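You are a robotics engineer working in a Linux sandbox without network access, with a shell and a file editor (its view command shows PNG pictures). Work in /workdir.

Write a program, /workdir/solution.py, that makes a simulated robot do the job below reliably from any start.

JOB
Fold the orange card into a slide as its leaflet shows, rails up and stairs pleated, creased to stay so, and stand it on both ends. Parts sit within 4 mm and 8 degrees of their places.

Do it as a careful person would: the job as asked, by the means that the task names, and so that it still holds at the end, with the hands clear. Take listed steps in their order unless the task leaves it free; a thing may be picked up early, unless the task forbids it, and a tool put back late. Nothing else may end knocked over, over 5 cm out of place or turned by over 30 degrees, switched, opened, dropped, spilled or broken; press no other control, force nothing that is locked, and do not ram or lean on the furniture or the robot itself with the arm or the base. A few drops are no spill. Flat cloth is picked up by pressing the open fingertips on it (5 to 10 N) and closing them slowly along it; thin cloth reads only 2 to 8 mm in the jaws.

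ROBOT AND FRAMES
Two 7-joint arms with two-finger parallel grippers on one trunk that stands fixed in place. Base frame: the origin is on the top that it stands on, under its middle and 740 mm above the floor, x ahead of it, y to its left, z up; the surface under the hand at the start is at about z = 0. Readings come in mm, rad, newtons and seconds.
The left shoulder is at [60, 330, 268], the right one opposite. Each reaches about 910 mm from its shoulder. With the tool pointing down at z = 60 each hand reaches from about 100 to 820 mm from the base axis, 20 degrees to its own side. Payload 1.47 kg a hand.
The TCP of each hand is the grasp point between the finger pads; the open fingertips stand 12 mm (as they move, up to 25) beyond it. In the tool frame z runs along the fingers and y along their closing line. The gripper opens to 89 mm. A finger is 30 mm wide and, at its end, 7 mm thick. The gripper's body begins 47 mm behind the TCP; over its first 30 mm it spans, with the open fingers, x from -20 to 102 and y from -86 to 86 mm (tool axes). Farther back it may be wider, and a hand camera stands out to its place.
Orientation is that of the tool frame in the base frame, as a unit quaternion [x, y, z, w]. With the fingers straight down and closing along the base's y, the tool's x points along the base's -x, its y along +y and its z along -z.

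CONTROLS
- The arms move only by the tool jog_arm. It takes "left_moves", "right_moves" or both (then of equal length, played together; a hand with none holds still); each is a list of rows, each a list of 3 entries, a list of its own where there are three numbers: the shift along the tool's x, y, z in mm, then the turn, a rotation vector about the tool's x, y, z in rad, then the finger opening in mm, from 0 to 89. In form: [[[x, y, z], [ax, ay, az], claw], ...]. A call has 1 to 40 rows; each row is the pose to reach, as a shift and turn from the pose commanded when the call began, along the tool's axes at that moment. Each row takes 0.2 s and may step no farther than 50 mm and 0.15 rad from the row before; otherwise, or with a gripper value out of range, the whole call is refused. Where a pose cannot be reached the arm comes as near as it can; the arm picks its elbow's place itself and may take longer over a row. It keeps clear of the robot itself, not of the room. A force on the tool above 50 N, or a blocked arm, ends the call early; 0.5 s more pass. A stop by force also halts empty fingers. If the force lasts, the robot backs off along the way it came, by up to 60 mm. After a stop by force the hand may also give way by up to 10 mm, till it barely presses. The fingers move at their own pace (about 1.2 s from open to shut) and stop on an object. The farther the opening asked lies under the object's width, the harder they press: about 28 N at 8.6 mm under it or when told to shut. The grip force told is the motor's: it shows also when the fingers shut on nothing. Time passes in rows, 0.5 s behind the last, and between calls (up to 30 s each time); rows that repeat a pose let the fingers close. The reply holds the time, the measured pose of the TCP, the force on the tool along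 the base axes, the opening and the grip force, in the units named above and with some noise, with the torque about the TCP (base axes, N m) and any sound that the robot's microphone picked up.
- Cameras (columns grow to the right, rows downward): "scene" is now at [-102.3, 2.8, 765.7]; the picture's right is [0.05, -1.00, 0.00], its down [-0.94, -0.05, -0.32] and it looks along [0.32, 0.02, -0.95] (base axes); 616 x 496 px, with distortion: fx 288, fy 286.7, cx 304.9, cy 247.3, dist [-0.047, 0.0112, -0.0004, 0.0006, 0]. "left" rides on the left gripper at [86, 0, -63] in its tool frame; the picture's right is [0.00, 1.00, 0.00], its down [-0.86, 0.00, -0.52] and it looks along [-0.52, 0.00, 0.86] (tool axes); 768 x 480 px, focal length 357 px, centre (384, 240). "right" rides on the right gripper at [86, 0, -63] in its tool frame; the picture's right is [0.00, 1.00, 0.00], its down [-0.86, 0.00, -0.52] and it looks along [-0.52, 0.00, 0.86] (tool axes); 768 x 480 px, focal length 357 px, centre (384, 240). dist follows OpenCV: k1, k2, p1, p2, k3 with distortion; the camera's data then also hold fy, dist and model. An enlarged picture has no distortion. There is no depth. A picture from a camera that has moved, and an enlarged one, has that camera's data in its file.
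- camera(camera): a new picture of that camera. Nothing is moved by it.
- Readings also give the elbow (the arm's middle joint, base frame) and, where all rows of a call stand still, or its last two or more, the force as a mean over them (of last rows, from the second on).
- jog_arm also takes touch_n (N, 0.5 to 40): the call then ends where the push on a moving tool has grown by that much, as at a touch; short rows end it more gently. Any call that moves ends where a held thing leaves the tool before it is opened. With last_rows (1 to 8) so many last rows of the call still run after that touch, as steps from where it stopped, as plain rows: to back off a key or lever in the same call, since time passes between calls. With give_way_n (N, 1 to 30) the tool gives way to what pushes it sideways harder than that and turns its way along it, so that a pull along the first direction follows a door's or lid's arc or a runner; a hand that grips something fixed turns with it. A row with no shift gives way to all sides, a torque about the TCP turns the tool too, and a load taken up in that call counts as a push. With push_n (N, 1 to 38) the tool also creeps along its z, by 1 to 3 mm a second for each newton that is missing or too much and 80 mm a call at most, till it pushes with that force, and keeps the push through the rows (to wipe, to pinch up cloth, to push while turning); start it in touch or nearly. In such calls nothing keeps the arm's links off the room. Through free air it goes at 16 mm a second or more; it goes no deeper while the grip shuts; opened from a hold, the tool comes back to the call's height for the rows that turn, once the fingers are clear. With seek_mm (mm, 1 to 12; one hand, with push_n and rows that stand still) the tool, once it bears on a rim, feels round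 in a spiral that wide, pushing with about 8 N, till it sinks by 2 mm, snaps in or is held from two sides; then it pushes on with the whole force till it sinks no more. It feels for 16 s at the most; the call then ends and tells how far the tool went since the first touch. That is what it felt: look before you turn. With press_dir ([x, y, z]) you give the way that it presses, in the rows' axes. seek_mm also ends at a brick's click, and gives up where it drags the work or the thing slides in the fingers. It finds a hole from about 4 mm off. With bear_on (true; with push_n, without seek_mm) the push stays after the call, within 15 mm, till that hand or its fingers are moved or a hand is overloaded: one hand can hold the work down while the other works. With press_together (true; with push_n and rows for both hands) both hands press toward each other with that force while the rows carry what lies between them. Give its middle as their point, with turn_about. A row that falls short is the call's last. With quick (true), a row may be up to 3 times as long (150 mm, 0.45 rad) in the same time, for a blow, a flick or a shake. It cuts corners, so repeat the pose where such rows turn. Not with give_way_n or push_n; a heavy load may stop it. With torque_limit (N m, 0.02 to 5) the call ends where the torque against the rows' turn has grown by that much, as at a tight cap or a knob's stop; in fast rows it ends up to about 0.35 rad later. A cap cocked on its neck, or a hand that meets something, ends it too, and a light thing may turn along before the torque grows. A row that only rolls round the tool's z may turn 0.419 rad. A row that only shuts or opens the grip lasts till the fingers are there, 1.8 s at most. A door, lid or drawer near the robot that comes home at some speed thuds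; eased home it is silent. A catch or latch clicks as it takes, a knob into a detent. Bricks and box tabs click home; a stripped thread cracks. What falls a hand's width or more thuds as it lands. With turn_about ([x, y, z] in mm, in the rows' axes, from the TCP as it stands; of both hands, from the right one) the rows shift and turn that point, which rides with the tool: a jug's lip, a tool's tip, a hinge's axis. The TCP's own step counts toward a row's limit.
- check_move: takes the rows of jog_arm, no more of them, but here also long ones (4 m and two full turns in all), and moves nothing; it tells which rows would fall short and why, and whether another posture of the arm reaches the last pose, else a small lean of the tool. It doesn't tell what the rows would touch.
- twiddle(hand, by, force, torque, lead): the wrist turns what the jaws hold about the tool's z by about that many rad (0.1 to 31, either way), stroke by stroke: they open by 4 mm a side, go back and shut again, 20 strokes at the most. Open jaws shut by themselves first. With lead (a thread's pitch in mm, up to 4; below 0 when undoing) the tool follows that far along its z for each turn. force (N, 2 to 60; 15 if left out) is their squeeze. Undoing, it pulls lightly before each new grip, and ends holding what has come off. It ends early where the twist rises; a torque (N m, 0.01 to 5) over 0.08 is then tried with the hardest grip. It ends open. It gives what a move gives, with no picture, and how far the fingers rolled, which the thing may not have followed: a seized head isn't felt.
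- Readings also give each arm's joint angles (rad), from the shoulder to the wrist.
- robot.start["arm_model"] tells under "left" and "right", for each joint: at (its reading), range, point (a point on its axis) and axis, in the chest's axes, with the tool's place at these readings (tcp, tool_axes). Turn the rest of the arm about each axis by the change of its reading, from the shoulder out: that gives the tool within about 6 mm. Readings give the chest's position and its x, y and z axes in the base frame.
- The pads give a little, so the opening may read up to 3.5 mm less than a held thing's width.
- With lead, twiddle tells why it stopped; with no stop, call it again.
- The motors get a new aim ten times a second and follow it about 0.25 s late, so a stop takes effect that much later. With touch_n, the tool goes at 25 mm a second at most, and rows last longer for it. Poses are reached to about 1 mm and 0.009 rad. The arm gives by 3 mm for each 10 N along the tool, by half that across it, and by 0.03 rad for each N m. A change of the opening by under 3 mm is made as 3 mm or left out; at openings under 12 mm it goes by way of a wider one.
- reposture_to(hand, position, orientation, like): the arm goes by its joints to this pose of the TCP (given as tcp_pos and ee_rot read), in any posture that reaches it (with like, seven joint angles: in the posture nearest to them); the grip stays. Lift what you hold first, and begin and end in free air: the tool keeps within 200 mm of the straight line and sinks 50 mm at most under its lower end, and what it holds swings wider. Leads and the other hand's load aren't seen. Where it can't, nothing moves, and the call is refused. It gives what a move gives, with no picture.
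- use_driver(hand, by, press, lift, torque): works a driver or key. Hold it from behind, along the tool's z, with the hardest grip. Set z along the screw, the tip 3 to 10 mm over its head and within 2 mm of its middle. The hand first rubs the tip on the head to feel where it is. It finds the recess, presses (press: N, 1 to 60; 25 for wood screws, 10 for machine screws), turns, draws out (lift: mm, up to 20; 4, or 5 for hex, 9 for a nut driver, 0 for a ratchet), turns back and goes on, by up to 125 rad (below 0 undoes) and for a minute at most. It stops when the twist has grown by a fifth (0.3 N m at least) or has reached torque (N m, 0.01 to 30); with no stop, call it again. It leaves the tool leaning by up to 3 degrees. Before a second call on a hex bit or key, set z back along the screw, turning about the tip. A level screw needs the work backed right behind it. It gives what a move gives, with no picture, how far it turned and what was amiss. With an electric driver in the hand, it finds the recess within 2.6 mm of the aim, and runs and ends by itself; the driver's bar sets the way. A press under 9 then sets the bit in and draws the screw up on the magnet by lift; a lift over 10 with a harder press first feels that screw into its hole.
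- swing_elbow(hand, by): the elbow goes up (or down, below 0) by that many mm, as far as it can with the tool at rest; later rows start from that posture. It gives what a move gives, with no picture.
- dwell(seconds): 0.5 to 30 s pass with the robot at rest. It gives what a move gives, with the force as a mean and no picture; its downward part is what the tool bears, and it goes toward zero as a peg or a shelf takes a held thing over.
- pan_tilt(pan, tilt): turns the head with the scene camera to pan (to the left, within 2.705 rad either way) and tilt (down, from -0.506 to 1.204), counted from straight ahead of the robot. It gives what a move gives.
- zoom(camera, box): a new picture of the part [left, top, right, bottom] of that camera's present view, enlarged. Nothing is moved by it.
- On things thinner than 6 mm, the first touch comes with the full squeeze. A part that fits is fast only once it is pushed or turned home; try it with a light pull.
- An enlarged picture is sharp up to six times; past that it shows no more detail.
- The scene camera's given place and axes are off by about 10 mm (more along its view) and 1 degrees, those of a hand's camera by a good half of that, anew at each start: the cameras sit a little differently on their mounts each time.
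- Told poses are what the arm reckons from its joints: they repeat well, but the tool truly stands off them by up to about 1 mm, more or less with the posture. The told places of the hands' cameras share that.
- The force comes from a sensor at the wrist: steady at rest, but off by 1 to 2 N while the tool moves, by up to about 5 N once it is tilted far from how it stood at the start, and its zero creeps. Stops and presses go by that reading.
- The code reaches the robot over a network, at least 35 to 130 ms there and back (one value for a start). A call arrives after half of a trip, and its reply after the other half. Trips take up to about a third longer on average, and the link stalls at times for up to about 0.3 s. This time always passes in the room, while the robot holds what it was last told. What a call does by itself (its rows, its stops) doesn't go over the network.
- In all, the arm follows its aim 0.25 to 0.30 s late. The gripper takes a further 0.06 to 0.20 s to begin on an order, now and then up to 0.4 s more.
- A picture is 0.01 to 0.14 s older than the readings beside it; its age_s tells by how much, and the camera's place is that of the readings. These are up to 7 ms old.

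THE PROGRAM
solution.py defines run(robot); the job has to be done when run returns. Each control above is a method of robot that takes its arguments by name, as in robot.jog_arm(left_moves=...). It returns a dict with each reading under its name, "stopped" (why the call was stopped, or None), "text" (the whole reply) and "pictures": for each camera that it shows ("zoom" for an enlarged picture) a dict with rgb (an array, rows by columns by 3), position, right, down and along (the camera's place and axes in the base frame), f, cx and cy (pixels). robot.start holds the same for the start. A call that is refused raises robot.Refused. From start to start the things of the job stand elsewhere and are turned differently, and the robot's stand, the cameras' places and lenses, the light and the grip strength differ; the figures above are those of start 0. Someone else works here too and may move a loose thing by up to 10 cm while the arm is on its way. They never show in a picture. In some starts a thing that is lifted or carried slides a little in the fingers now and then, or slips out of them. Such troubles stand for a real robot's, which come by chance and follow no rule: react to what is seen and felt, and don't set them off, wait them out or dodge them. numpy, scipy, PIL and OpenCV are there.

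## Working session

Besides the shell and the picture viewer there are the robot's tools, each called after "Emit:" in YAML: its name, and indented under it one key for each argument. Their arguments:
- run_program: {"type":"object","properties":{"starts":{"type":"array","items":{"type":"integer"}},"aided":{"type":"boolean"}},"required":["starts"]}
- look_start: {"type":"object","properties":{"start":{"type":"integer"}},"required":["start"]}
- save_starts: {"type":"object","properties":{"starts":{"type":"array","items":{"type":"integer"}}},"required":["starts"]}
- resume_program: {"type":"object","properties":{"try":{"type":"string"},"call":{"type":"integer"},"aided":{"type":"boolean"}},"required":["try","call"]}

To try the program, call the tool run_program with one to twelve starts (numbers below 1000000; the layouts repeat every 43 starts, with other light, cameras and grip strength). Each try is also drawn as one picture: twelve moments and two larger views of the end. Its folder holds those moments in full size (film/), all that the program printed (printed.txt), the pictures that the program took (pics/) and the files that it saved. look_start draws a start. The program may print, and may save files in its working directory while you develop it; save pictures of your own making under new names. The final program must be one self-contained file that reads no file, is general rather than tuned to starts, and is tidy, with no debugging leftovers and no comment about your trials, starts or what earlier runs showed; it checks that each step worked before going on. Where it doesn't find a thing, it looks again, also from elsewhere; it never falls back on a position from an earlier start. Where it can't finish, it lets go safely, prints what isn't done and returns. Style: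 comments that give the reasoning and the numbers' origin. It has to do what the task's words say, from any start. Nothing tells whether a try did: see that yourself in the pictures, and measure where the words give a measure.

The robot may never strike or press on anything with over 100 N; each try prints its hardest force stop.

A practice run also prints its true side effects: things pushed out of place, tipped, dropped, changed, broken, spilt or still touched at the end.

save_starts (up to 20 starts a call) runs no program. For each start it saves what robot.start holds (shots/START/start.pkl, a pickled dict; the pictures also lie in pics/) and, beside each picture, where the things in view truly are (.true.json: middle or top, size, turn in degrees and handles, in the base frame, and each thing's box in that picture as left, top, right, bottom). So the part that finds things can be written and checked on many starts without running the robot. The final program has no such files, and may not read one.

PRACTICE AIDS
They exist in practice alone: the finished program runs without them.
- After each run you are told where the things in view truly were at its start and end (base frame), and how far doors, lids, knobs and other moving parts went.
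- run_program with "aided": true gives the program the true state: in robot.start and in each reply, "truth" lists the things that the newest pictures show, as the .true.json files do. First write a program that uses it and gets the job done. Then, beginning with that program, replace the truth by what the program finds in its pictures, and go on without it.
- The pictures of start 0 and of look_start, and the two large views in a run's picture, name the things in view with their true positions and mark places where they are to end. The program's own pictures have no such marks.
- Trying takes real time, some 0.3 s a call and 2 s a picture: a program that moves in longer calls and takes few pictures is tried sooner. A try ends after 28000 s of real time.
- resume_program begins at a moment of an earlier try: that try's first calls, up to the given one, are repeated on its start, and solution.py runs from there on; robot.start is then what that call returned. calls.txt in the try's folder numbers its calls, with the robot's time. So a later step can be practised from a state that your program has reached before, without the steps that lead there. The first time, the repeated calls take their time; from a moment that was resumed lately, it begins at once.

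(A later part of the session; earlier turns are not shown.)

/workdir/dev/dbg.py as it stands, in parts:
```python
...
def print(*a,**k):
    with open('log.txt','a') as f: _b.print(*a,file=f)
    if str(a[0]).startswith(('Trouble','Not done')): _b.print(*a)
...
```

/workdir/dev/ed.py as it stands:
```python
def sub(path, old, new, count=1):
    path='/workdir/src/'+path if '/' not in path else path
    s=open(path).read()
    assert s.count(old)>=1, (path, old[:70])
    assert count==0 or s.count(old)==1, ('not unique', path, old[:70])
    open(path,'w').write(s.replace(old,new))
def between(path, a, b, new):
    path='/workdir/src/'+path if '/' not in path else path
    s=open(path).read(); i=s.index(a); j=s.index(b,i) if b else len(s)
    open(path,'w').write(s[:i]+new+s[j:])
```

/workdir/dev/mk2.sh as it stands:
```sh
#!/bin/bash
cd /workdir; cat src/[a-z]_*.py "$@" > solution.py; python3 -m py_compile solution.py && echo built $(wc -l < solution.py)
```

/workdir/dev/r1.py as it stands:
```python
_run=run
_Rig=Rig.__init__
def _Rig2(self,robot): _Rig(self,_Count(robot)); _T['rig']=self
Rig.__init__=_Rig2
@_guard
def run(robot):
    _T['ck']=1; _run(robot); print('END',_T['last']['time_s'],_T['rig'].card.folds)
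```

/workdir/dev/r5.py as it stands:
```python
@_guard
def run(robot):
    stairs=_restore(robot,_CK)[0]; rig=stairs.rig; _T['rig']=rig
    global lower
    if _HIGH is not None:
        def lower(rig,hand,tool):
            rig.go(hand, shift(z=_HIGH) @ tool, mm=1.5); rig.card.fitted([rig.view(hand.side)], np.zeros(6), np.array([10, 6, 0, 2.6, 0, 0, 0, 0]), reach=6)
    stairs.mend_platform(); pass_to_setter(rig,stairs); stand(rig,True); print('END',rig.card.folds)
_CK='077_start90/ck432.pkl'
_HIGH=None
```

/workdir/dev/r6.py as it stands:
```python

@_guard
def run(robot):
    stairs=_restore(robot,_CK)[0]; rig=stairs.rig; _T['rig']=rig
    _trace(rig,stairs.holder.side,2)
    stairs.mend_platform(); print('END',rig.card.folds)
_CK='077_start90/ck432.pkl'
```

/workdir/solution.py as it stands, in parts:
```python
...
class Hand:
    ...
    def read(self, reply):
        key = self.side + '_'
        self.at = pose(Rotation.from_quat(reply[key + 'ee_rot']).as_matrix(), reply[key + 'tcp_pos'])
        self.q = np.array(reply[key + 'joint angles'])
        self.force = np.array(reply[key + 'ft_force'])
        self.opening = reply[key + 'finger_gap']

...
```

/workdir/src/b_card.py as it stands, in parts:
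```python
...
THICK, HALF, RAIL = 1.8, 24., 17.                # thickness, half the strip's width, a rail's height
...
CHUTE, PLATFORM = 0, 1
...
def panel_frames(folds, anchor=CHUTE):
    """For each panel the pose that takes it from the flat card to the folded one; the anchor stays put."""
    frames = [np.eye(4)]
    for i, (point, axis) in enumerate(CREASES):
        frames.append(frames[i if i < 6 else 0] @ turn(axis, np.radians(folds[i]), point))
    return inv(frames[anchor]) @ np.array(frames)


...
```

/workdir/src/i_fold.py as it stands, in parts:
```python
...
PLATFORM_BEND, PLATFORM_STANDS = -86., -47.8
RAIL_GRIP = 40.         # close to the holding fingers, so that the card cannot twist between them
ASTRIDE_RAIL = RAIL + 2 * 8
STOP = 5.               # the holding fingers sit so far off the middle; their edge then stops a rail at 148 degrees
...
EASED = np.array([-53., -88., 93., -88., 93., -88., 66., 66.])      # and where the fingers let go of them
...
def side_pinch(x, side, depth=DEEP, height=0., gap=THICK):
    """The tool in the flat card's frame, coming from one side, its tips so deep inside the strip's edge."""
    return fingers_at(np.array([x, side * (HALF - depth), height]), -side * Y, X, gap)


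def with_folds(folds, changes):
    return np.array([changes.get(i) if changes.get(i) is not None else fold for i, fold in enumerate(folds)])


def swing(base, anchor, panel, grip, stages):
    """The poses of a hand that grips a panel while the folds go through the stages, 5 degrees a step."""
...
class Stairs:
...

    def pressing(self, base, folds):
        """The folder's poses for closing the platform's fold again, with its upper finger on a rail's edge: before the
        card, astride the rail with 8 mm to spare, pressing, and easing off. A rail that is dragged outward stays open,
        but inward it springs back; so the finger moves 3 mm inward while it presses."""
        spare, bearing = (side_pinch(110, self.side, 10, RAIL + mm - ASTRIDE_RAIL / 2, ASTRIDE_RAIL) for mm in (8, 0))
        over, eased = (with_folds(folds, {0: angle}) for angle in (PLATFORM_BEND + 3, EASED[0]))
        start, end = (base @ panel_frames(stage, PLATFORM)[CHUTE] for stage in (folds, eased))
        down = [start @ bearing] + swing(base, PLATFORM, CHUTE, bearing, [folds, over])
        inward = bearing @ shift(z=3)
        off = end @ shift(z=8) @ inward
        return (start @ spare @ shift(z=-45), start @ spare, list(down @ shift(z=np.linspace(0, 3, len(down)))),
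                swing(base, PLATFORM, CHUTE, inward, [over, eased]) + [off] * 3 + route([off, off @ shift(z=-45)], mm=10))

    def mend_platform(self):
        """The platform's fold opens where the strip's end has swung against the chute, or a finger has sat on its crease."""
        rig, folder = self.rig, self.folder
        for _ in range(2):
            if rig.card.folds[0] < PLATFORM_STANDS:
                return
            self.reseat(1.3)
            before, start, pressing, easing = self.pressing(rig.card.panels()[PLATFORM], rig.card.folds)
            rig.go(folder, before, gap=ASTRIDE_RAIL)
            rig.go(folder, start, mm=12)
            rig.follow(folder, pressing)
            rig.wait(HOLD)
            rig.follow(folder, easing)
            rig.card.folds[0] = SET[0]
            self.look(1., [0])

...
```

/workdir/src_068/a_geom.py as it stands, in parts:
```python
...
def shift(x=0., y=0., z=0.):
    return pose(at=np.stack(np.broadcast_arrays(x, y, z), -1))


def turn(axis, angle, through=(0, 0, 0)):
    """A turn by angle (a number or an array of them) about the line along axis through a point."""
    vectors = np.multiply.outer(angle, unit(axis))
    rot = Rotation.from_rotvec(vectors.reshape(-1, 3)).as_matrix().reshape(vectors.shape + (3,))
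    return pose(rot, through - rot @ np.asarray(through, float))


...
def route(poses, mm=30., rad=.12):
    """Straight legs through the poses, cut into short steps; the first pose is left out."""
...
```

```bash
cd /workdir && python3 - <<'E'
import sys; sys.path.insert(0,'dev')
from ed import *
between('i_fold.py','    def pressing(self, base, folds):','    def mend_platform(self):','''    def pressing(self, base, folds):
        """The folder's poses for closing the platform's fold again, with its upper finger on a rail's edge: before the
        card, astride the rail with 8 mm to spare, pressing, and easing off. A rail that is pushed outward stays open,
        but inward it springs back; so the finger slants by 0.3 rad."""
        slant = turn(X, -.3 * self.side, (0, self.side * HALF, RAIL))
        bearing = slant @ side_pinch(110, self.side, 7, RAIL - ASTRIDE_RAIL / 2, ASTRIDE_RAIL)
        over, eased = (with_folds(folds, {0: angle}) for angle in (PLATFORM_BEND + 3, EASED[0]))
        start, end = (base @ panel_frames(stage, PLATFORM)[CHUTE] @ shift(z=8) @ bearing for stage in (folds, eased))
        return (start @ shift(z=-45), start, swing(base, PLATFORM, CHUTE, bearing, [folds, folds, over]),
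                swing(base, PLATFORM, CHUTE, bearing, [over, eased]) + [end] * 3 + route([end, end @ shift(z=-45)], mm=10))

''')
sub('i_fold.py','ASTRIDE_RAIL = RAIL + 2 * 8','ASTRIDE_RAIL = 38.')
E
dev/mk2.sh dev/dbg.py dev/r6.py
```

```text
built 2022
```

Emit:
resume_program:
  try: "077_start90"
  call: 432
  aided: true

```text
start 90: the program ran to its end; ended at 1012 s after 29 calls; force stops 0; side effects: card slide platform is still touched; picture: runs/082_start90/film.png
truly, at the start (base frame, mm): orange card slide middle [221.0, 336.0, 1.0], turned 11.0 degrees; slide leaflet middle [274.0, -44.0, 133.0], turned -133.0 degrees; orange card slide far rail middle [216.0, 368.0, 1.0], turned to 0.0 degrees (shut 92.0, open 0.0)
truly, at the end (base frame, mm): orange card slide middle [355.0, 121.0, 472.0], turned 1.0 degrees; orange card slide platform middle [423.0, 122.0, 538.0], turned to -53.9 degrees (shut -42.0, open 0.0); orange card slide top riser middle [446.0, 122.0, 524.0], turned to -86.3 degrees (shut -94.0, open 0.0); orange card slide upper tread middle [461.0, 122.0, 511.0], turned to 90.3 degrees (shut 94.0, open 0.0); orange card slide far rail middle [348.0, 146.0, 478.0], turned to 85.5 degrees (shut 92.0, open 0.0); orange card slide middle riser middle [477.0, 122.0, 498.0], turned to -84.5 degrees (shut -94.0, open 0.0); orange card slide near rail middle [348.0, 97.0, 478.0], turned to 88.5 degrees (shut 92.0, open 0.0); orange card slide lower tread middle [494.0, 122.0, 487.0], turned to 88.3 degrees (shut 94.0, open 0.0); orange card slide bottom riser middle [511.0, 122.0, 475.0], turned to -83.5 degrees (shut -94.0, open 0.0)
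truly, parts that move: orange card slide far rail turns from 92 (shut) to 0 (open) degrees: 0 at the start, 0 to 87 on the way, 85.5 at the end; orange card slide platform turns from -42 (shut) to 0 (open) degrees: -46.6 at the start, -81.9 to -46.6 on the way, -53.9 at the end; orange card slide top riser turns from -94 (shut) to 0 (open) degrees: -86.4 at the start, -86.4 to -86.3 on the way, -86.3 at the end; orange card slide upper tread turns from 94 (shut) to 0 (open) degrees: 90.3 at the start, 90.3 to 90.3 on the way, 90.3 at the end; orange card slide middle riser turns from -94 (shut) to 0 (open) degrees: -84.6 at the start, -84.6 to -84.5 on the way, -84.5 at the end; orange card slide bottom riser turns from -94 (shut) to 0 (open) degrees: -83.5 at the start, -83.5 to -83.5 on the way, -83.5 at the end; orange card slide lower tread turns from 94 (shut) to 0 (open) degrees: 88.3 at the start, 88.3 to 88.3 on the way, 88.3 at the end; orange card slide near rail turns from 92 (shut) to 0 (open) degrees: 88.5 at the start, 88.5 to 88.5 on the way, 88.5 at the end
```

```bash
cd /workdir && cat runs/082*/log.txt | cut -c1-200
```

```text
> mend_platform [] t975 call 432
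    2 [-50.8, -86.3, 90.3, -84.5, 88.3, -83.5, 86.9, 88.5] gaps [37.8, 2.0] F [-0.7 -0.9 -1.4] M [-0.23, 0.09, 0.07] off 0.3 0.003
    4 [-59.8, -86.3, 90.3, -84.5, 88.3, -83.5, 86.8, 88.5] gaps [37.8, 2.0] F [-0.7 -0.8 -1.2] M [-0.2, 0.08, 0.05] off 0.5 0.004
    6 [-68.5, -86.3, 90.3, -84.5, 88.3, -83.5, 86.5, 88.5] gaps [37.8, 2.0] F [-1.1 -0.5 -1.3] M [-0.2, 0.1, 0.1] off 0.5 0.003
    8 [-77.4, -86.3, 90.3, -84.5, 88.3, -83.5, 85.9, 88.5] gaps [37.8, 2.0] F [-0.3 -0.8 -1.3] M [-0.19, 0.07, -0.03] off 0.2 0.004
    9 [-81.9, -86.3, 90.3, -84.5, 88.3, -83.5, 85.8, 88.5] gaps [37.8, 2.0] F [-1.  -0.7 -1.6] M [-0.23, 0.1, 0.06] off 0.3 0.004
    2 [-71.7, -86.3, 90.3, -84.5, 88.3, -83.5, 85.6, 88.5] gaps [37.8, 2.0] F [-0.6 -0.7 -1.2] M [-0.19, 0.07, 0.03] off 0.2 0.002
    4 [-62.1, -86.3, 90.3, -84.5, 88.3, -83.5, 85.5, 88.5] gaps [37.8, 2.0] F [-0.7 -0.8 -1.1] M [-0.18, 0.08, 0.06] off 0.2 0.005
    6 [-53.9, -86.3, 90.3, -84.5, 88.3, -83.5, 85.5, 88.5] gaps [37.8, 2.0] F [-0.3 -0.7 -1.5] M [-0.22, 0.09, 0.02] off 0.3 0.003
    8 [-53.9, -86.3, 90.3, -84.5, 88.3, -83.5, 85.5, 88.5] gaps [37.8, 2.0] F [-0.3 -0.8 -1.6] M [-0.26, 0.09, 0.03] off 0.3 0.001
    10 [-53.9, -86.3, 90.3, -84.5, 88.3, -83.5, 85.5, 88.5] gaps [37.8, 2.0] F [-0.3 -1.  -1.1] M [-0.18, 0.06, 0.02] off 0.8 0.004
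    12 [-53.9, -86.3, 90.3, -84.5, 88.3, -83.5, 85.5, 88.5] gaps [37.8, 2.0] F [-0.4 -0.9 -1.3] M [-0.22, 0.08, 0.03] off 0.5 0.003
    14 [-53.9, -86.3, 90.3, -84.5, 88.3, -83.5, 85.5, 88.5] gaps [37.8, 2.0] F [-0.5 -1.  -1.1] M [-0.18, 0.07, 0.03] off 0.8 0.001
 fit1 t1011 n2 match 0.98 moved [ 0.1  0.6 -0.9] [ 0.  -0.3 -0.1] chute err [-0.8  0.2 -0.1] end err [ 0.7  1.4 -0.5]
     folds [-54.3 -85.2  89.7 -84.4  87.9 -81.4  86.4  86.2] true [-53.9, -86.3, 90.3, -84.5, 88.3, -83.5, 85.5, 88.5]
END [-54.3 -85.2  89.7 -84.4  87.9 -81.4  86.4  86.2]
```

```bash
cd /workdir && python3 - <<'E'
import sys; sys.path.insert(0,'dev')
from ed import *
sub('i_fold.py','''        return (start @ shift(z=-45), start, swing(base, PLATFORM, CHUTE, bearing, [folds, folds, over]),
''','''        return (start @ shift(z=-45), start, route(swing(base, PLATFORM, CHUTE, bearing, [folds, folds, over]), rad=.03),
''')
E
dev/mk2.sh dev/dbg.py dev/r5.py
```

```text
built 2025
```

Emit:
resume_program:
  try: "077_start90"
  call: 432
  aided: true

```text
start 90: the program ran to its end; ended at 1059 s after 45 calls; force stops 0; side effects: none; picture: runs/083_start90/film.png
truly, at the start (base frame, mm): orange card slide middle [221.0, 336.0, 1.0], turned 11.0 degrees; slide leaflet middle [274.0, -44.0, 133.0], turned -133.0 degrees; orange card slide far rail middle [216.0, 368.0, 1.0], turned to 0.0 degrees (shut 92.0, open 0.0)
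truly, at the end (base frame, mm): orange card slide middle [338.0, 308.0, 48.0], turned 30.0 degrees; orange card slide platform middle [412.0, 352.0, 90.0], turned to -48.0 degrees (shut -42.0, open 0.0); orange card slide top riser middle [430.0, 362.0, 71.0], turned to -82.6 degrees (shut -94.0, open 0.0); orange card slide upper tread middle [441.0, 369.0, 56.0], turned to 90.1 degrees (shut 94.0, open 0.0); orange card slide middle riser middle [453.0, 376.0, 41.0], turned to -83.0 degrees (shut -94.0, open 0.0); orange card slide lower tread middle [466.0, 384.0, 28.0], turned to 88.2 degrees (shut 94.0, open 0.0); orange card slide bottom riser middle [480.0, 392.0, 14.0], turned to -83.4 degrees (shut -94.0, open 0.0)
truly, parts that move: orange card slide far rail turns from 92 (shut) to 0 (open) degrees: 0 at the start, 0 to 87 on the way, 84.3 at the end; orange card slide platform turns from -42 (shut) to 0 (open) degrees: -46.6 at the start, -81.7 to -46.6 on the way, -48 at the end; orange card slide top riser turns from -94 (shut) to 0 (open) degrees: -86.4 at the start, -86.4 to -82.6 on the way, -82.6 at the end; orange card slide upper tread turns from 94 (shut) to 0 (open) degrees: 90.3 at the start, 90.1 to 90.3 on the way, 90.1 at the end; orange card slide middle riser turns from -94 (shut) to 0 (open) degrees: -84.6 at the start, -84.6 to -83 on the way, -83 at the end; orange card slide bottom riser turns from -94 (shut) to 0 (open) degrees: -83.5 at the start, -83.5 to -83.4 on the way, -83.4 at the end; orange card slide lower tread turns from 94 (shut) to 0 (open) degrees: 88.3 at the start, 88.2 to 88.3 on the way, 88.2 at the end; orange card slide near rail turns from 92 (shut) to 0 (open) degrees: 88.5 at the start, 88.5 to 88.5 on the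 way, 88.5 at the end
```

```bash
cd /workdir && python3 - <<'E'
import sys; sys.path.insert(0,'dev')
from ed import *
between('i_fold.py','    def pressing(self, base, folds):','    def mend_platform(self):','''    def pressing(self, base, folds):
        """The folder's poses for closing the platform's fold again, with its upper finger on a rail's edge: before the
        card, astride the rail with 8 mm to spare, pressing, and easing off. A rail that is pushed outward stays open,
        but inward it springs back; so the finger slants by 0.3 rad and moves slowly."""
        slant = turn(X, -.3 * self.side, (0, self.side * HALF, RAIL))
        bearing = slant @ side_pinch(110, self.side, 7, RAIL - ASTRIDE_RAIL / 2, ASTRIDE_RAIL)
        over, eased = (with_folds(folds, {0: angle}) for angle in (PLATFORM_BEND + 3, EASED[0]))
        start, end = (base @ panel_frames(stage, PLATFORM)[CHUTE] @ shift(z=8) @ bearing for stage in (folds, eased))
        pressing = route([start] + swing(base, PLATFORM, CHUTE, bearing, [folds, folds, over]), 2, .03)
        easing = route(pressing[-1:] + swing(base, PLATFORM, CHUTE, bearing, [over, eased]) + [end], 2, .03)
        return start @ shift(z=-45), start, pressing, easing + route([end, end, end @ shift(z=-45)], mm=10)

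''')
E
dev/mk2.sh dev/dbg.py dev/r5.py
```

```text
built 2026
```

Emit:
resume_program:
  try: "077_start90"
  call: 432
  aided: true

```text
start 90: the program ran to its end; ended at 1064 s after 45 calls; force stops 0; side effects: none; picture: runs/084_start90/film.png
truly, at the start (base frame, mm): orange card slide middle [221.0, 336.0, 1.0], turned 11.0 degrees; slide leaflet middle [274.0, -44.0, 133.0], turned -133.0 degrees; orange card slide far rail middle [216.0, 368.0, 1.0], turned to 0.0 degrees (shut 92.0, open 0.0)
truly, at the end (base frame, mm): orange card slide middle [338.0, 309.0, 48.0], turned 31.0 degrees; orange card slide platform middle [412.0, 353.0, 90.0], turned to -47.8 degrees (shut -42.0, open 0.0); orange card slide top riser middle [430.0, 364.0, 71.0], turned to -82.6 degrees (shut -94.0, open 0.0); orange card slide upper tread middle [441.0, 370.0, 56.0], turned to 90.1 degrees (shut 94.0, open 0.0); orange card slide middle riser middle [453.0, 378.0, 41.0], turned to -83.0 degrees (shut -94.0, open 0.0); orange card slide lower tread middle [466.0, 385.0, 28.0], turned to 88.2 degrees (shut 94.0, open 0.0); orange card slide bottom riser middle [479.0, 394.0, 14.0], turned to -83.4 degrees (shut -94.0, open 0.0)
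truly, parts that move: orange card slide far rail turns from 92 (shut) to 0 (open) degrees: 0 at the start, 0 to 87 on the way, 84.3 at the end; orange card slide platform turns from -42 (shut) to 0 (open) degrees: -46.6 at the start, -81.6 to -46.6 on the way, -47.8 at the end; orange card slide top riser turns from -94 (shut) to 0 (open) degrees: -86.4 at the start, -86.4 to -82.6 on the way, -82.6 at the end; orange card slide upper tread turns from 94 (shut) to 0 (open) degrees: 90.3 at the start, 90.1 to 90.3 on the way, 90.1 at the end; orange card slide middle riser turns from -94 (shut) to 0 (open) degrees: -84.6 at the start, -84.6 to -83 on the way, -83 at the end; orange card slide bottom riser turns from -94 (shut) to 0 (open) degrees: -83.5 at the start, -83.5 to -83.4 on the way, -83.4 at the end; orange card slide lower tread turns from 94 (shut) to 0 (open) degrees: 88.3 at the start, 88.2 to 88.3 on the way, 88.2 at the end; orange card slide near rail turns from 92 (shut) to 0 (open) degrees: 88.5 at the start, 88.5 to 88.5 on the way, 88.5 at the end
```

```bash
cd /workdir && python3 - <<'E'
import sys; sys.path.insert(0,'dev')
from ed import *
between('i_fold.py','    def pressing(self, base, folds):','    def mend_platform(self):','''    def pressing(self, base, folds):
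        """The folder's poses for closing the platform's fold again, with its upper finger on a rail's edge: before the
        card, astride the rail with 8 mm to spare, pressing, and easing off. The finger drags the rail along, so it
        moves 1 mm inward while it bears, and never outward; the rail still opens by up to 3 degrees."""
        spare, touching, bearing = (side_pinch(110, self.side, depth, RAIL + mm - ASTRIDE_RAIL / 2, ASTRIDE_RAIL)
                                    for depth, mm in ((10, 8), (10, 0), (11, 0)))
        over, eased = (with_folds(folds, {0: angle}) for angle in (PLATFORM_BEND + 3, EASED[0]))
        start, end = (base @ panel_frames(stage, PLATFORM)[CHUTE] for stage in (folds, eased))
        pressing = [start @ touching] + swing(base, PLATFORM, CHUTE, bearing, [folds, over])
        off = end @ shift(z=8) @ bearing
        easing = swing(base, PLATFORM, CHUTE, bearing, [over, eased]) + [off] * 3 + route([off, off @ shift(z=-45)], mm=10)
        return start @ spare @ shift(z=-45), start @ spare, pressing, easing

''')
sub('i_fold.py','ASTRIDE_RAIL = 38.','ASTRIDE_RAIL = RAIL + 2 * 8')
E
cat src/g_plan.py src/h_fetch.py
```

```text
# ------------------------------------------------------------------------------- planning on the table

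STRADDLE = 171.         # here the 30 mm fingers, astride the strip, touch the rails' ends
LANDING = 176.          # they come down 5 mm short of them
BALANCE = 149.          # the flat card's centre of area
GYRATION = 85.          # and the mean distance of its area from there
BITE = 22.              # how deep the chute's foot is pinched
JAWS = 20.              # the opening for that
OVERHANG = 22.          # how far the finger under it is to clear the table's edge
FLAT_RIM = rim_points(28.)[1]
FLAT_RIM = FLAT_RIM[(abs(FLAT_RIM[:, 1]) > HALF + 1) | (FLAT_RIM[:, 0] < 1)
                    | (FLAT_RIM[:, 0] > CUTS[1]) & (abs(FLAT_RIM[:, 1]) > HALF - 1) | (FLAT_RIM[:, 0] > CUTS[-1] - 1)]


def openings(x):
    """The openings astride the card, 82 mm wide at the rails and 48 mm behind them: to come down, and to steer it
    without squeezing it."""
    return (89., 84.) if x < CUTS[1] else (58., 50.)


def astride(x, facing, height=0., landing=False):
    """The tool in the flat card's frame, fingers on both sides of the card, their tips so high over the table."""
    return shift(x) @ fingers_at(Z * (height - THICK / 2), -Z, facing * X, openings(x)[not landing])


def leading(tools, leads):
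    """The tools turned through the play of the 30 mm fingers with 2 mm to spare, anticlockwise for a lead of 1."""
    return tools @ turn(-Z, leads * 2 / 30)


def foot_pinch(facing, depth=BITE):
    """The tool in the card's frame, pinching the chute's foot by its faces."""
    return fingers_at(X * depth, X, facing * Y)


def pinch_way(frame, facing):
    return [frame @ foot_pinch(facing, -60), frame @ foot_pinch(facing), shift(z=50) @ frame @ foot_pinch(facing)]


def overhang(room, frames):
    """By how much the finger under the chute's foot would clear the table's edge."""
    return room.beyond_edge(apply(frames, np.array([[BITE, 16, 0], [BITE, -16, 0]]))).min(-1)


def hand_room(room, tools, gap):
    """How clear the gripper is, in each of the poses, of things and of the table."""
    balls = hand_balls(gap)
    centres = apply(tools, balls[:, :3])
    return np.minimum((room.to_things(centres) - balls[:, 3]).min(-1),
                      (room.to_table(centres) - balls[:, 3])[..., FINGER_BALLS:].min(-1))


def choose_pinch(rig, frame, margin=MARGIN / 2):
    """The hand and the side for its camera with which the chute's foot is best pinched where it is, if any."""
    options = []
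    for hand, facing in itertools.product(rig.hands, (1, -1)):
        way = pinch_way(frame, facing)
        if hand_room(rig.room, way[1], JAWS) > margin:
            options += [(worth, hand, facing) for worth, _ in rig.postures(hand, way, JAWS)[:1]]
    return max(options, key=lambda option: option[0], default=None)


class Stroke:
    """One go of a hand: its mode, the card's frames, how the fingers lead the card in each, and a posture to begin in."""

    def __init__(self, mode, frames, leads, posture):
        self.mode, self.frames, self.leads, self.posture = mode, frames, leads, posture
        self.hand, self.facing, self.place = mode
        self.first = LANDING if self.place == STRADDLE else self.place

    def landing(self, height, frame=None):
        return (self.frames[0] if frame is None else frame) @ astride(self.first, self.facing, height, landing=True)

    def seats(self):
        return leading(astride(self.place, self.facing), self.leads)

    def way(self):
        tools = self.frames @ self.seats()
        return [self.landing(ABOVE), self.landing(0), *tools, shift(z=ABOVE) @ tools[-1]]


ABOVE = 100.                            # a stroke begins and ends so high over the card
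PLACES = (50., 90., 130., STRADDLE, 210., 245., 275.)       # where the fingers may be astride
STEP, SPIN = 12., np.radians(4)         # the moves of the search, and the size of its cells
RELAY = 400.                            # a further stroke weighs as much as so many mm of way
LIFTED = -1
REVERSAL = 60.                          # and so does a change of the fingers' lead, which is inexact
STATE = np.dtype([('frame', float, (4, 4)), ('mode', int), ('q', float, 7), ('lead', int), ('cost', float), ('parent', int)])


class Search:
    """A best-first search for strokes that bring the chute's foot out over the open edge; the first is in none of the
    barred modes.

    Fingers astride the card can move it sideways and turn it, and at the rails' ends push it chute first; they cannot
    pull it. Between mast, arm and leaflet only few postures get through, so a state holds the arm's posture besides
    the card's frame and the mode (hand, side of the camera, place). Between strokes the mode is LIFTED."""

    def __init__(self, rig, frame, barred=()):
        self.rig, self.room, self.seen = rig, rig.room, set()
        self.modes = list(itertools.product(rig.hands, (1, -1), PLACES))
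        self.barred = np.array([mode in barred for mode in self.modes])
        self.signs, self.places, self.gaps = np.transpose([(hand.sign, x, openings(x)[0]) for hand, _, x in self.modes])
        self.seats = np.array([astride(place, facing) for _, facing, place in self.modes])
        # The card may start out closer to something than it is to come later.
        self.least = np.clip(self.room.to_things(apply(frame, FLAT_RIM)).min() - 1, 1, MARGIN / 2)
        self.start = np.array([(frame, LIFTED, np.zeros(7), 0, 0, -1)], STATE)

    def tools(self, states):
        return states['frame'] @ leading(self.seats[states['mode']], states['lead'])

    def keys(self, states):
        """A number for each state's cell. Cells between strokes are three times as coarse, and ignore the posture."""
        frames, down = states['frame'], (states['mode'] != LIFTED)[:, None]
        spot = np.c_[(frames @ shift(STRADDLE))[:, :2, 3] / STEP, heading(frames) / SPIN] / np.where(down, 1, 3)
        cells = np.c_[spot, states['mode'], down * states['q'][:, :5:2] / 1.5, overhang(self.room, frames) > OVERHANG]
        return np.floor(cells).astype(int) @ np.cumprod([1, 256, 256, 128, 32, 8, 8, 8])

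    def unseen(self, states):
        """The cheapest state of each cell that the search has not been in."""
        states = states[np.argsort(states['cost'])]
        keys, first = np.unique(self.keys(states), return_index=True)
        return states[first[[key not in self.seen for key in keys.tolist()]]]

    def follow(self, states, heights, rounds=3):
        """Takes the arms through the heights over each state, and gives the least room that they have on the way."""
        clear = np.full(len(states), np.inf)
        for hand, gap, height in itertools.product(self.rig.hands, set(self.gaps), heights):
            own = ((self.signs == hand.sign) & (self.gaps == gap))[states['mode']] & (clear > MARGIN)
            tools = shift(z=height) @ self.tools(states[own])
            q, miss = hand.arm.solve(tools, states['q'][own], rounds)
            follows = (miss < 1) & (abs(q - states['q'][own]).max(-1) < (.4 if rounds == 3 else 7))
            room = np.minimum(self.rig.clearance(hand, q, gap, working=True), MARGIN + 100 * hand.arm.room(q).min(-1) - 3)
            clear[own], states['q'][own] = np.minimum(clear[own], follows * room), q
        return clear

    def possible(self, states):
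        """Those states in which card and gripper have room and the table is under the fingers and the card's middle."""
        frames, tools = states['frame'], self.tools(states)
        inland = -np.maximum(self.room.beyond_edge(tools[:, :3, 3]), self.room.beyond_edge((frames @ shift(STRADDLE))[:, :3, 3]))
        good = (self.room.to_things(apply(frames, FLAT_RIM)).min(-1) > self.least) & (inland > 45)
        for gap in set(self.gaps):
            own = good & (self.gaps == gap)[states['mode']]
            good[own] = hand_room(self.room, tools[own], gap) > MARGIN
        return states[good]

    def priced(self, states, clear, length):
        """Those states that the arm can take. Their way counts for more where less than 35 mm are free."""
        card = self.room.to_things(apply(states['frame'], FLAT_RIM)).min(-1)
        states['cost'] += length * ((np.maximum(35 - np.array([clear, card]), 0) / 10) ** 2).sum(0)
        return states[clear > MARGIN]

    def landings(self, states, seeds=24):
        states = np.repeat(states, len(self.modes))
        states['mode'] = np.arange(len(states)) % len(self.modes)
        # The light last steps give way between the fingers and steer worst.
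        states['cost'] += RELAY * (1 + (self.places[states['mode']] > CUTS[4]))
        states = np.repeat(self.possible(states[(states['parent'] > 0) | ~self.barred[states['mode']]]), seeds)
        states['q'] = self.rig.hands[0].arm.seeds(len(states), self.rig.random)
        states = states[self.follow(states, [ABOVE], 20) > MARGIN]
        return self.priced(states, self.follow(states, np.linspace(ABOVE, 0, 4)), 4 * STEP)

    def moves(self, states):
        steps = np.array(list(itertools.product((0, -1), (0, 1, -1), (0, 1, -1)))[1:])
        states, steps = np.repeat(states, len(steps)), np.tile(steps, (len(states), 1))
        place = self.places[states['mode']]
        states['frame'] = states['frame'] @ shift(place) @ on_table(*(steps * (STEP, STEP, SPIN)).T) @ shift(-place)
        # The card lags in the fingers if they have to give it a torque against the table's friction (per unit of that).
        ahead, aside, spin = (steps * (STEP, STEP, SPIN)).T
        aside = aside + spin * (BALANCE - place)
        torque = (GYRATION ** 2 * spin + (BALANCE - place) * aside) / np.linalg.norm([ahead, aside, GYRATION * spin], axis=0)
        # The rails' ends, 65 mm apart, take a small torque without any lag.
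        lead = np.where(abs(torque) > 30, np.sign(torque), states['lead'] * (ahead == 0))
        states['cost'] += STEP * (np.linalg.norm(steps, axis=1) + (torque / GYRATION) ** 2)
        states['cost'] += REVERSAL * abs(lead - states['lead']) * abs(states['lead'])
        states['lead'] = lead
        states = self.possible(self.unseen(states[(steps[:, 0] == 0) | (place == STRADDLE)]))
        return self.priced(states, self.follow(states, [0]), STEP)

    def lifts(self, states):
        lifted = states.copy()
        lifted['mode'], lifted['lead'] = LIFTED, 0
        new = [key not in self.seen for key in self.keys(lifted).tolist()]
        return lifted[new][self.follow(states[new], np.linspace(0, ABOVE, 4)[1:]) > MARGIN]

    def strokes(self):
        """The strokes of the cheapest plan; none if there is no plan."""
        waiting, passed = self.start, []
        while len(waiting):
            missing = np.maximum(OVERHANG - overhang(self.room, waiting['frame']), 0)
            # Overrating what is still to go makes the search much shorter, and its plans little longer.
            bound = waiting['cost'] + 3 * missing + RELAY * ((waiting['mode'] == LIFTED) & (missing > 0))
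            due = bound < bound.min() + 5 * STEP
            now, waiting, missing = waiting[due], waiting[~due], missing[due]
            passed.append(now.copy())
            now['parent'], lifted = sum(map(len, passed)) - len(now) + np.arange(len(now)), now['mode'] == LIFTED
            for state in now[lifted & (missing == 0)]:
                if choose_pinch(self.rig, state['frame'], 2 * MARGIN):
                    return self.traced(np.concatenate(passed), state['parent'])
            new = self.unseen(np.concatenate([self.landings(now[lifted]), self.moves(now[~lifted]), self.lifts(now[~lifted])]))
            self.seen.update(self.keys(new).tolist())
            waiting = np.concatenate([waiting, new])
        return []

    def traced(self, states, last):
        chain = [last]
        while states['parent'][chain[-1]] >= 0:
            chain.append(states['parent'][chain[-1]])
        parts = [states[list(part)] for _, part in itertools.groupby(chain[::-1], lambda k: states['mode'][k])]
        return [Stroke(self.modes[part['mode'][0]], part['frame'], part['lead'], part['q'][0]) for part in parts[1::2]]


# ------------------------------------------------------------------------------------ fetching the card

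FOUND = .7              # a fit holds if so much of the card's visible outline is where it should be
SURE = .88              # and with so much, no panel of the stairs can be amiss


def lying(mm):
    """How far off a card on the table may be, if its middle is known to so many mm."""
    return np.array([mm, mm, .3, .002, .002, mm / 200])


def shifted(a, b):
    """The farthest that an end of the card lies apart in two frames."""
    ends = np.outer([0, CUTS[-1]], X)
    return np.linalg.norm(apply(a, ends) - apply(b, ends), axis=-1).max()


def look_around(rig):
    views = []
    for pan in (1.4, -1.4, 0.):
        rig.note(rig.robot.pan_tilt(pan=pan, tilt=1.2))
        views.append(rig.view('scene'))
    return views


def overlook(rig, hand, middle):
    """Views of a place on the table from three sides, with a hand's camera."""
    inland = np.arctan2(*-rig.room.outward[1::-1])
    views = {}
    for angle, far in itertools.product(hand.sign * np.array([.2, 1, -.6, 1.8, -1.4, 2.6, -2.2]), (230, 130)):
        if len(views) < 3 and angle not in views:
            with suppress(NoWay):
                rig.reach(hand, [on_table(*middle, inland + angle) @ fingers_at(X * far + Z * (HOVER + 20), -Z, X, 89)], 89)
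                views[angle] = rig.view(hand.side)
    rig.park(hand)
    if not views:
        raise NoWay(f'the {hand.side} hand does not get over the table')
    # Each camera has its own colour cast.
    rig.cameras[hand.side].wood = commonest([view.from_above()[rig.room.bare] for view in views.values()], .1, 1.1)
    return list(views.values())


def lookouts(rig):
    """Yields sets of views in which to search: the head's, then each hand's of its half of the table."""
    for hand in rig.hands:
        rig.park(hand)
    yield look_around(rig)
    for hand in rig.hands:
        yield overlook(rig, hand, (150, hand.sign * 150))


def locate(rig, rests=(Card(shift(-CUTS[-1] / 2, 0, THICK / 2)),), sway=lying(12), bend=0.):
    """Searches the whole table for the card in each of the ways in which it may rest. Gives the views that show it."""
    for views in lookouts(rig):
        fits = [Card(NOWHERE)]
        for view, rest in itertools.product(views, rests):
            # A card that has fallen is about where the bare table has turned orange.
            sizes = patch_sizes(view.wood_and_orange()[1] & rig.room.bare)
            guess, score = rest.sought(view, GRID[sizes == sizes.max()].mean(0))
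            if score > .4:
                fits.append(guess.fitted(views, sway, bend, reach=20))
        card = max(fits, key=lambda rival: rival.merit)
        if card.match > FOUND:
            rig.card = card.learn()
            return views
    raise Trouble('the card is not to be seen on the table')


def still_there(rig, camera, mm):
    """Looks whether the card lies within so many mm of where it is believed to, and refines its place."""
    card = rig.card.fitted([rig.view(camera)], lying(mm / 2), reach=mm)
    if card.match < FOUND or shifted(card.frame, rig.card.frame) > 2 * mm:
        return False
    rig.card = card
    return True


def sight_fingertips(hand, views):
    """Far views leave a hand camera's shift and tilt confused by some mm. The open fingers' tips settle that: they are
    the top of the two patches that are black in all views."""
    view, camera = views[0], views[0].camera
    brightest = np.max([view.rgb for view in views], (0, 3))
    labels, _ = ndimage.label(brightest < .4 * np.median(brightest))
    seen = []
    for half in np.array_split(labels[-5], 2):
        rows, columns = np.nonzero(labels == np.bincount(half[half > 0], minlength=1).argmax())
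        seen += [columns[rows < rows.min() + 4].mean(), rows.min()]
    tips = apply(view.hands[hand], np.array([[13.4, y, tip(hand.opening)] for y in (-50, 50)]))
    offsets = camera.offset + np.vstack([np.zeros(6), 1e-3 * np.eye(6)])
    shown, *nudged = view.pixels(apply(inv(view.told @ twist(offsets)), tips)).reshape(7, 4)
    rates = (nudged - shown).T * 1e3
    if abs(seen - shown).max() < 30:
        gain = camera.cover @ rates.T @ np.linalg.inv(rates @ camera.cover @ rates.T + 2 ** 2 * np.eye(4))
        camera.offset, camera.cover = camera.offset + gain @ (seen - shown), camera.cover - gain @ rates @ camera.cover


def study(rig, hand):
    """Looks at the card from three sides with a hand's camera, which tells the card's place apart from the camera's
    error, and gives the views. The head watches that nobody moves the card meanwhile; if so, there are none."""
    first = rig.view('scene')
    views = overlook(rig, hand, (rig.card.frame @ shift(STRADDLE))[:2, 3])
    last = rig.view('scene')
    before, after = (rig.card.fitted([view], lying(5)) for view in (first, last))
    card = rig.card.fitted([first, *views, last], lying(8), reach=20)
    if min(card.match, after.match) < FOUND or shifted(before.frame, after.frame) > 3:
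        return []
    rig.card = card.learn()
    sight_fingertips(hand, views)
    return views


def survey(rig):
    """Maps the table and finds the card: first roughly, so as to move the arms out of the head's view, then again, and
    last with the hands' cameras. They see what the arms hide from the head, and how far the leaflet leans back."""
    views = []
    if not rig.room:
        for hand in rig.hands:
            if hand.at[2, 3] < HOVER:
                rig.go(hand, at_height(hand.aim, HOVER + 20))
        views = look_around(rig)
        rig.room = Room(views)
    for _ in range(3):
        later = locate(rig)
        # Pictures that show the card somewhere else would put an orange thing on the map.
        views = (views if views and rig.card.fitted(views, lying(1)).match > FOUND else []) + later
        rig.room = Room(views, rig.card.shadow())
        close = list(itertools.takewhile(len, (study(rig, hand) for hand in rig.hands)))
        if len(close) == 2:
            rig.room = Room(views + close[0] + close[1], rig.card.shadow())
            return
        views = []
    raise Trouble('the card does not lie still')


def land(rig, stroke):
    """Comes down astride the card till the fingers feel the table. Tells whether the card was still there."""
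    hand = stroke.hand
    # Someone may move the card while the arm is on its way, so the last look is from just above it.
    for height in (ABOVE, 25):
        rig.go(hand, stroke.landing(height, rig.card.frame))
        if not still_there(rig, hand.side, 10):
            return False
    rig.go(hand, stroke.landing(5, rig.card.frame), mm=8)
    if not rig.play(hand, route([hand.aim, stroke.landing(-4, rig.card.frame)], mm=1), touch_n=2):
        raise NoWay('the fingers did not get down to the table')
    return True


def shove(rig, stroke):
    """Takes the card through the stroke. Tells whether it is in sight afterwards."""
    hand, (wide, snug) = stroke.hand, openings(stroke.place)
    rig.park(rig.other(hand))
    rig.reach(hand, stroke.way(), wide, stroke.posture)
    try:
        if not land(rig, stroke):
            return False
        frame, seats = rig.card.frame, stroke.seats()
        # The fingers must stay within the card's thickness of the table, so they slide on it with a light push.
        level = shift(z=hand.at[2, 3] - stroke.landing(0, frame)[2, 3] + .5)
        rig.play(hand, [level @ frame @ astride(stroke.first, stroke.facing)] * 3, snug)
        way = [hand.aim, level @ frame @ seats[0], *(level @ stroke.frames @ seats)[1:]]
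        rig.play(hand, route(way, mm=6, rad=.03), push_n=3)
        rig.settle()
        rig.card = Card(at_height(hand.aim @ inv(seats[-1]), THICK / 2))
        rig.play(hand, [shift(z=1) @ hand.aim] * 2, wide)
    finally:
        rig.go(hand, at_height(hand.aim, stroke.landing(ABOVE)[2, 3]))
    return still_there(rig, hand.side, 20)


def take(rig, hand, facing):
    """Pinches the chute's foot where it juts over the edge, and lifts the card."""
    rig.park(rig.other(hand))
    rig.reach(hand, pinch_way(rig.card.frame, facing), JAWS)
    if not still_there(rig, 'scene', 6) or overhang(rig.room, rig.card.frame) < OVERHANG / 3:
        return False
    before, pinch, lifted = pinch_way(rig.card.frame, facing)
    rig.go(hand, before)
    stopped = rig.play(hand, route([before, pinch], mm=5), touch_n=4)
    if not stopped and rig.pinch(hand):
        rig.card = Card(inv(foot_pinch(facing)), holder=hand)
        rig.go(hand, lifted, mm=10)
        return True
    rig.grip(hand, JAWS)
    rig.go(hand, before, mm=10)
    return False


def fetch(rig):
    """Shoves the card to the table's open edge and takes it there."""
    survey(rig)
    barred = []
    for _ in range(10):
        frame, seen = rig.card.frame, True
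        with suppress(NoWay):       # the searches draw other postures each time
            if pinch := overhang(rig.room, frame) > OVERHANG / 2 and choose_pinch(rig, frame):
                if take(rig, *pinch[1:]):
                    return
                seen = False
            elif strokes := Search(rig, frame, barred).strokes():
                barred.append(strokes[0].mode)
                seen = shove(rig, strokes[0])
            else:
                break
        if not seen:
            locate(rig)
        if shifted(frame, rig.card.frame) > STEP:
            barred = []
    raise Trouble('the card does not get to the edge')
```

```bash
cd /workdir && dev/mk2.sh && cat > dev/unused.py <<'E'
import ast,re,collections
src=open('/workdir/solution.py').read(); t=ast.parse(src)
loads=collections.Counter(n.id for n in ast.walk(t) if isinstance(n,ast.Name) and isinstance(n.ctx,ast.Load))
attrs=collections.Counter(n.attr for n in ast.walk(t) if isinstance(n,ast.Attribute) and isinstance(n.ctx,ast.Load))
for n in t.body:
    if isinstance(n,(ast.FunctionDef,ast.ClassDef)) and not loads[n.name]: print('unused',n.name)
    if isinstance(n,ast.Assign):
        for x in ast.walk(n):
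            if isinstance(x,ast.Name) and isinstance(x.ctx,ast.Store) and not loads[x.id]: print('unused',x.id)
    if isinstance(n,ast.ClassDef):
        for m in n.body:
            if isinstance(m,ast.FunctionDef) and not attrs[m.name] and not m.name.startswith('__'): print('unused',n.name,m.name)
for n in ast.walk(t):
    if isinstance(n,ast.Attribute) and isinstance(n.ctx,ast.Store) and not attrs[n.attr]: print('unused attr',n.attr)
    if isinstance(n,ast.FunctionDef):
        l={x.id for x in ast.walk(n) if isinstance(x,ast.Name) and isinstance(x.ctx,ast.Load)}
        s={x.id for x in ast.walk(n) if isinstance(x,ast.Name) and isinstance(x.ctx,ast.Store)}|{a.arg for a in n.args.args}
        for v in s-l-{'_','self'}: print('unused local',n.name,v)
import builtins
defined={x.id for x in ast.walk(t) if isinstance(x,ast.Name) and isinstance(x.ctx,ast.Store)}|{x.name for x in ast.walk(t) if isinstance(x,(ast.FunctionDef,ast.ClassDef,ast.ExceptHandler))}|{x.arg for x in ast.walk(t) if isinstance(x,ast.arg)}|{(x.asname or x.name) for x in ast.walk(t) if isinstance(x,ast.alias)}|set(dir(builtins))
print('undefined',set(loads)-defined)
print('longest',max(map(len,src.splitlines())))
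for i,l in enumerate(src.splitlines(),1):
    if re.search(r'\b(trial|tried|try\b(?!:)|runs?|earlier|measured|found these|starts)\b',l): print(i,l.strip()[:140])
E
python3 dev/unused.py; cp solution.py dev/solution_085.py; dev/mk2.sh dev/dbg.py dev/r1.py
```

```text
built 1888
unused TREAD
unused run
unused attr force
undefined set()
longest 130
114 # The card's frame lies in its mid-plane: x runs from the chute's foot to the stairs' foot and z stands on
115 # the printed face. Sizes were measured in enlarged pictures. A fold counts positive towards the printed face.
131 ACROSS = np.arange(8) < 6                        # the folds that run across the strip
253 """The postures (path's steps, starts, 7) in which the tool follows path from each of q, and how much
288 # The robot's own stand as upright boxes with round corners, measured in side views:
493 # Close under a lamp the card's red runs into the camera's ceiling, which takes up to 0.5 off its warmth.
714 """With both hands free of each other, takes their measured poses as the base of the next rows."""
797 starts = np.array([way[-1] for way in stems])
798 ends = starts + unit(targets - starts) * self.random.uniform(.1, 1., (len(stems), 1))
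803 new = [stems[i] + [ends[i]] for i in np.flatnonzero(free(starts, ends))]
1310 # A search on the arms' model found these to leave both arms the most room; the later ones serve where a wall is near.
1476 # The upper pad runs 9 mm over the chute, so that the rail's edge cannot slip under it and jam.
1868 def run(robot):
built 2024
```

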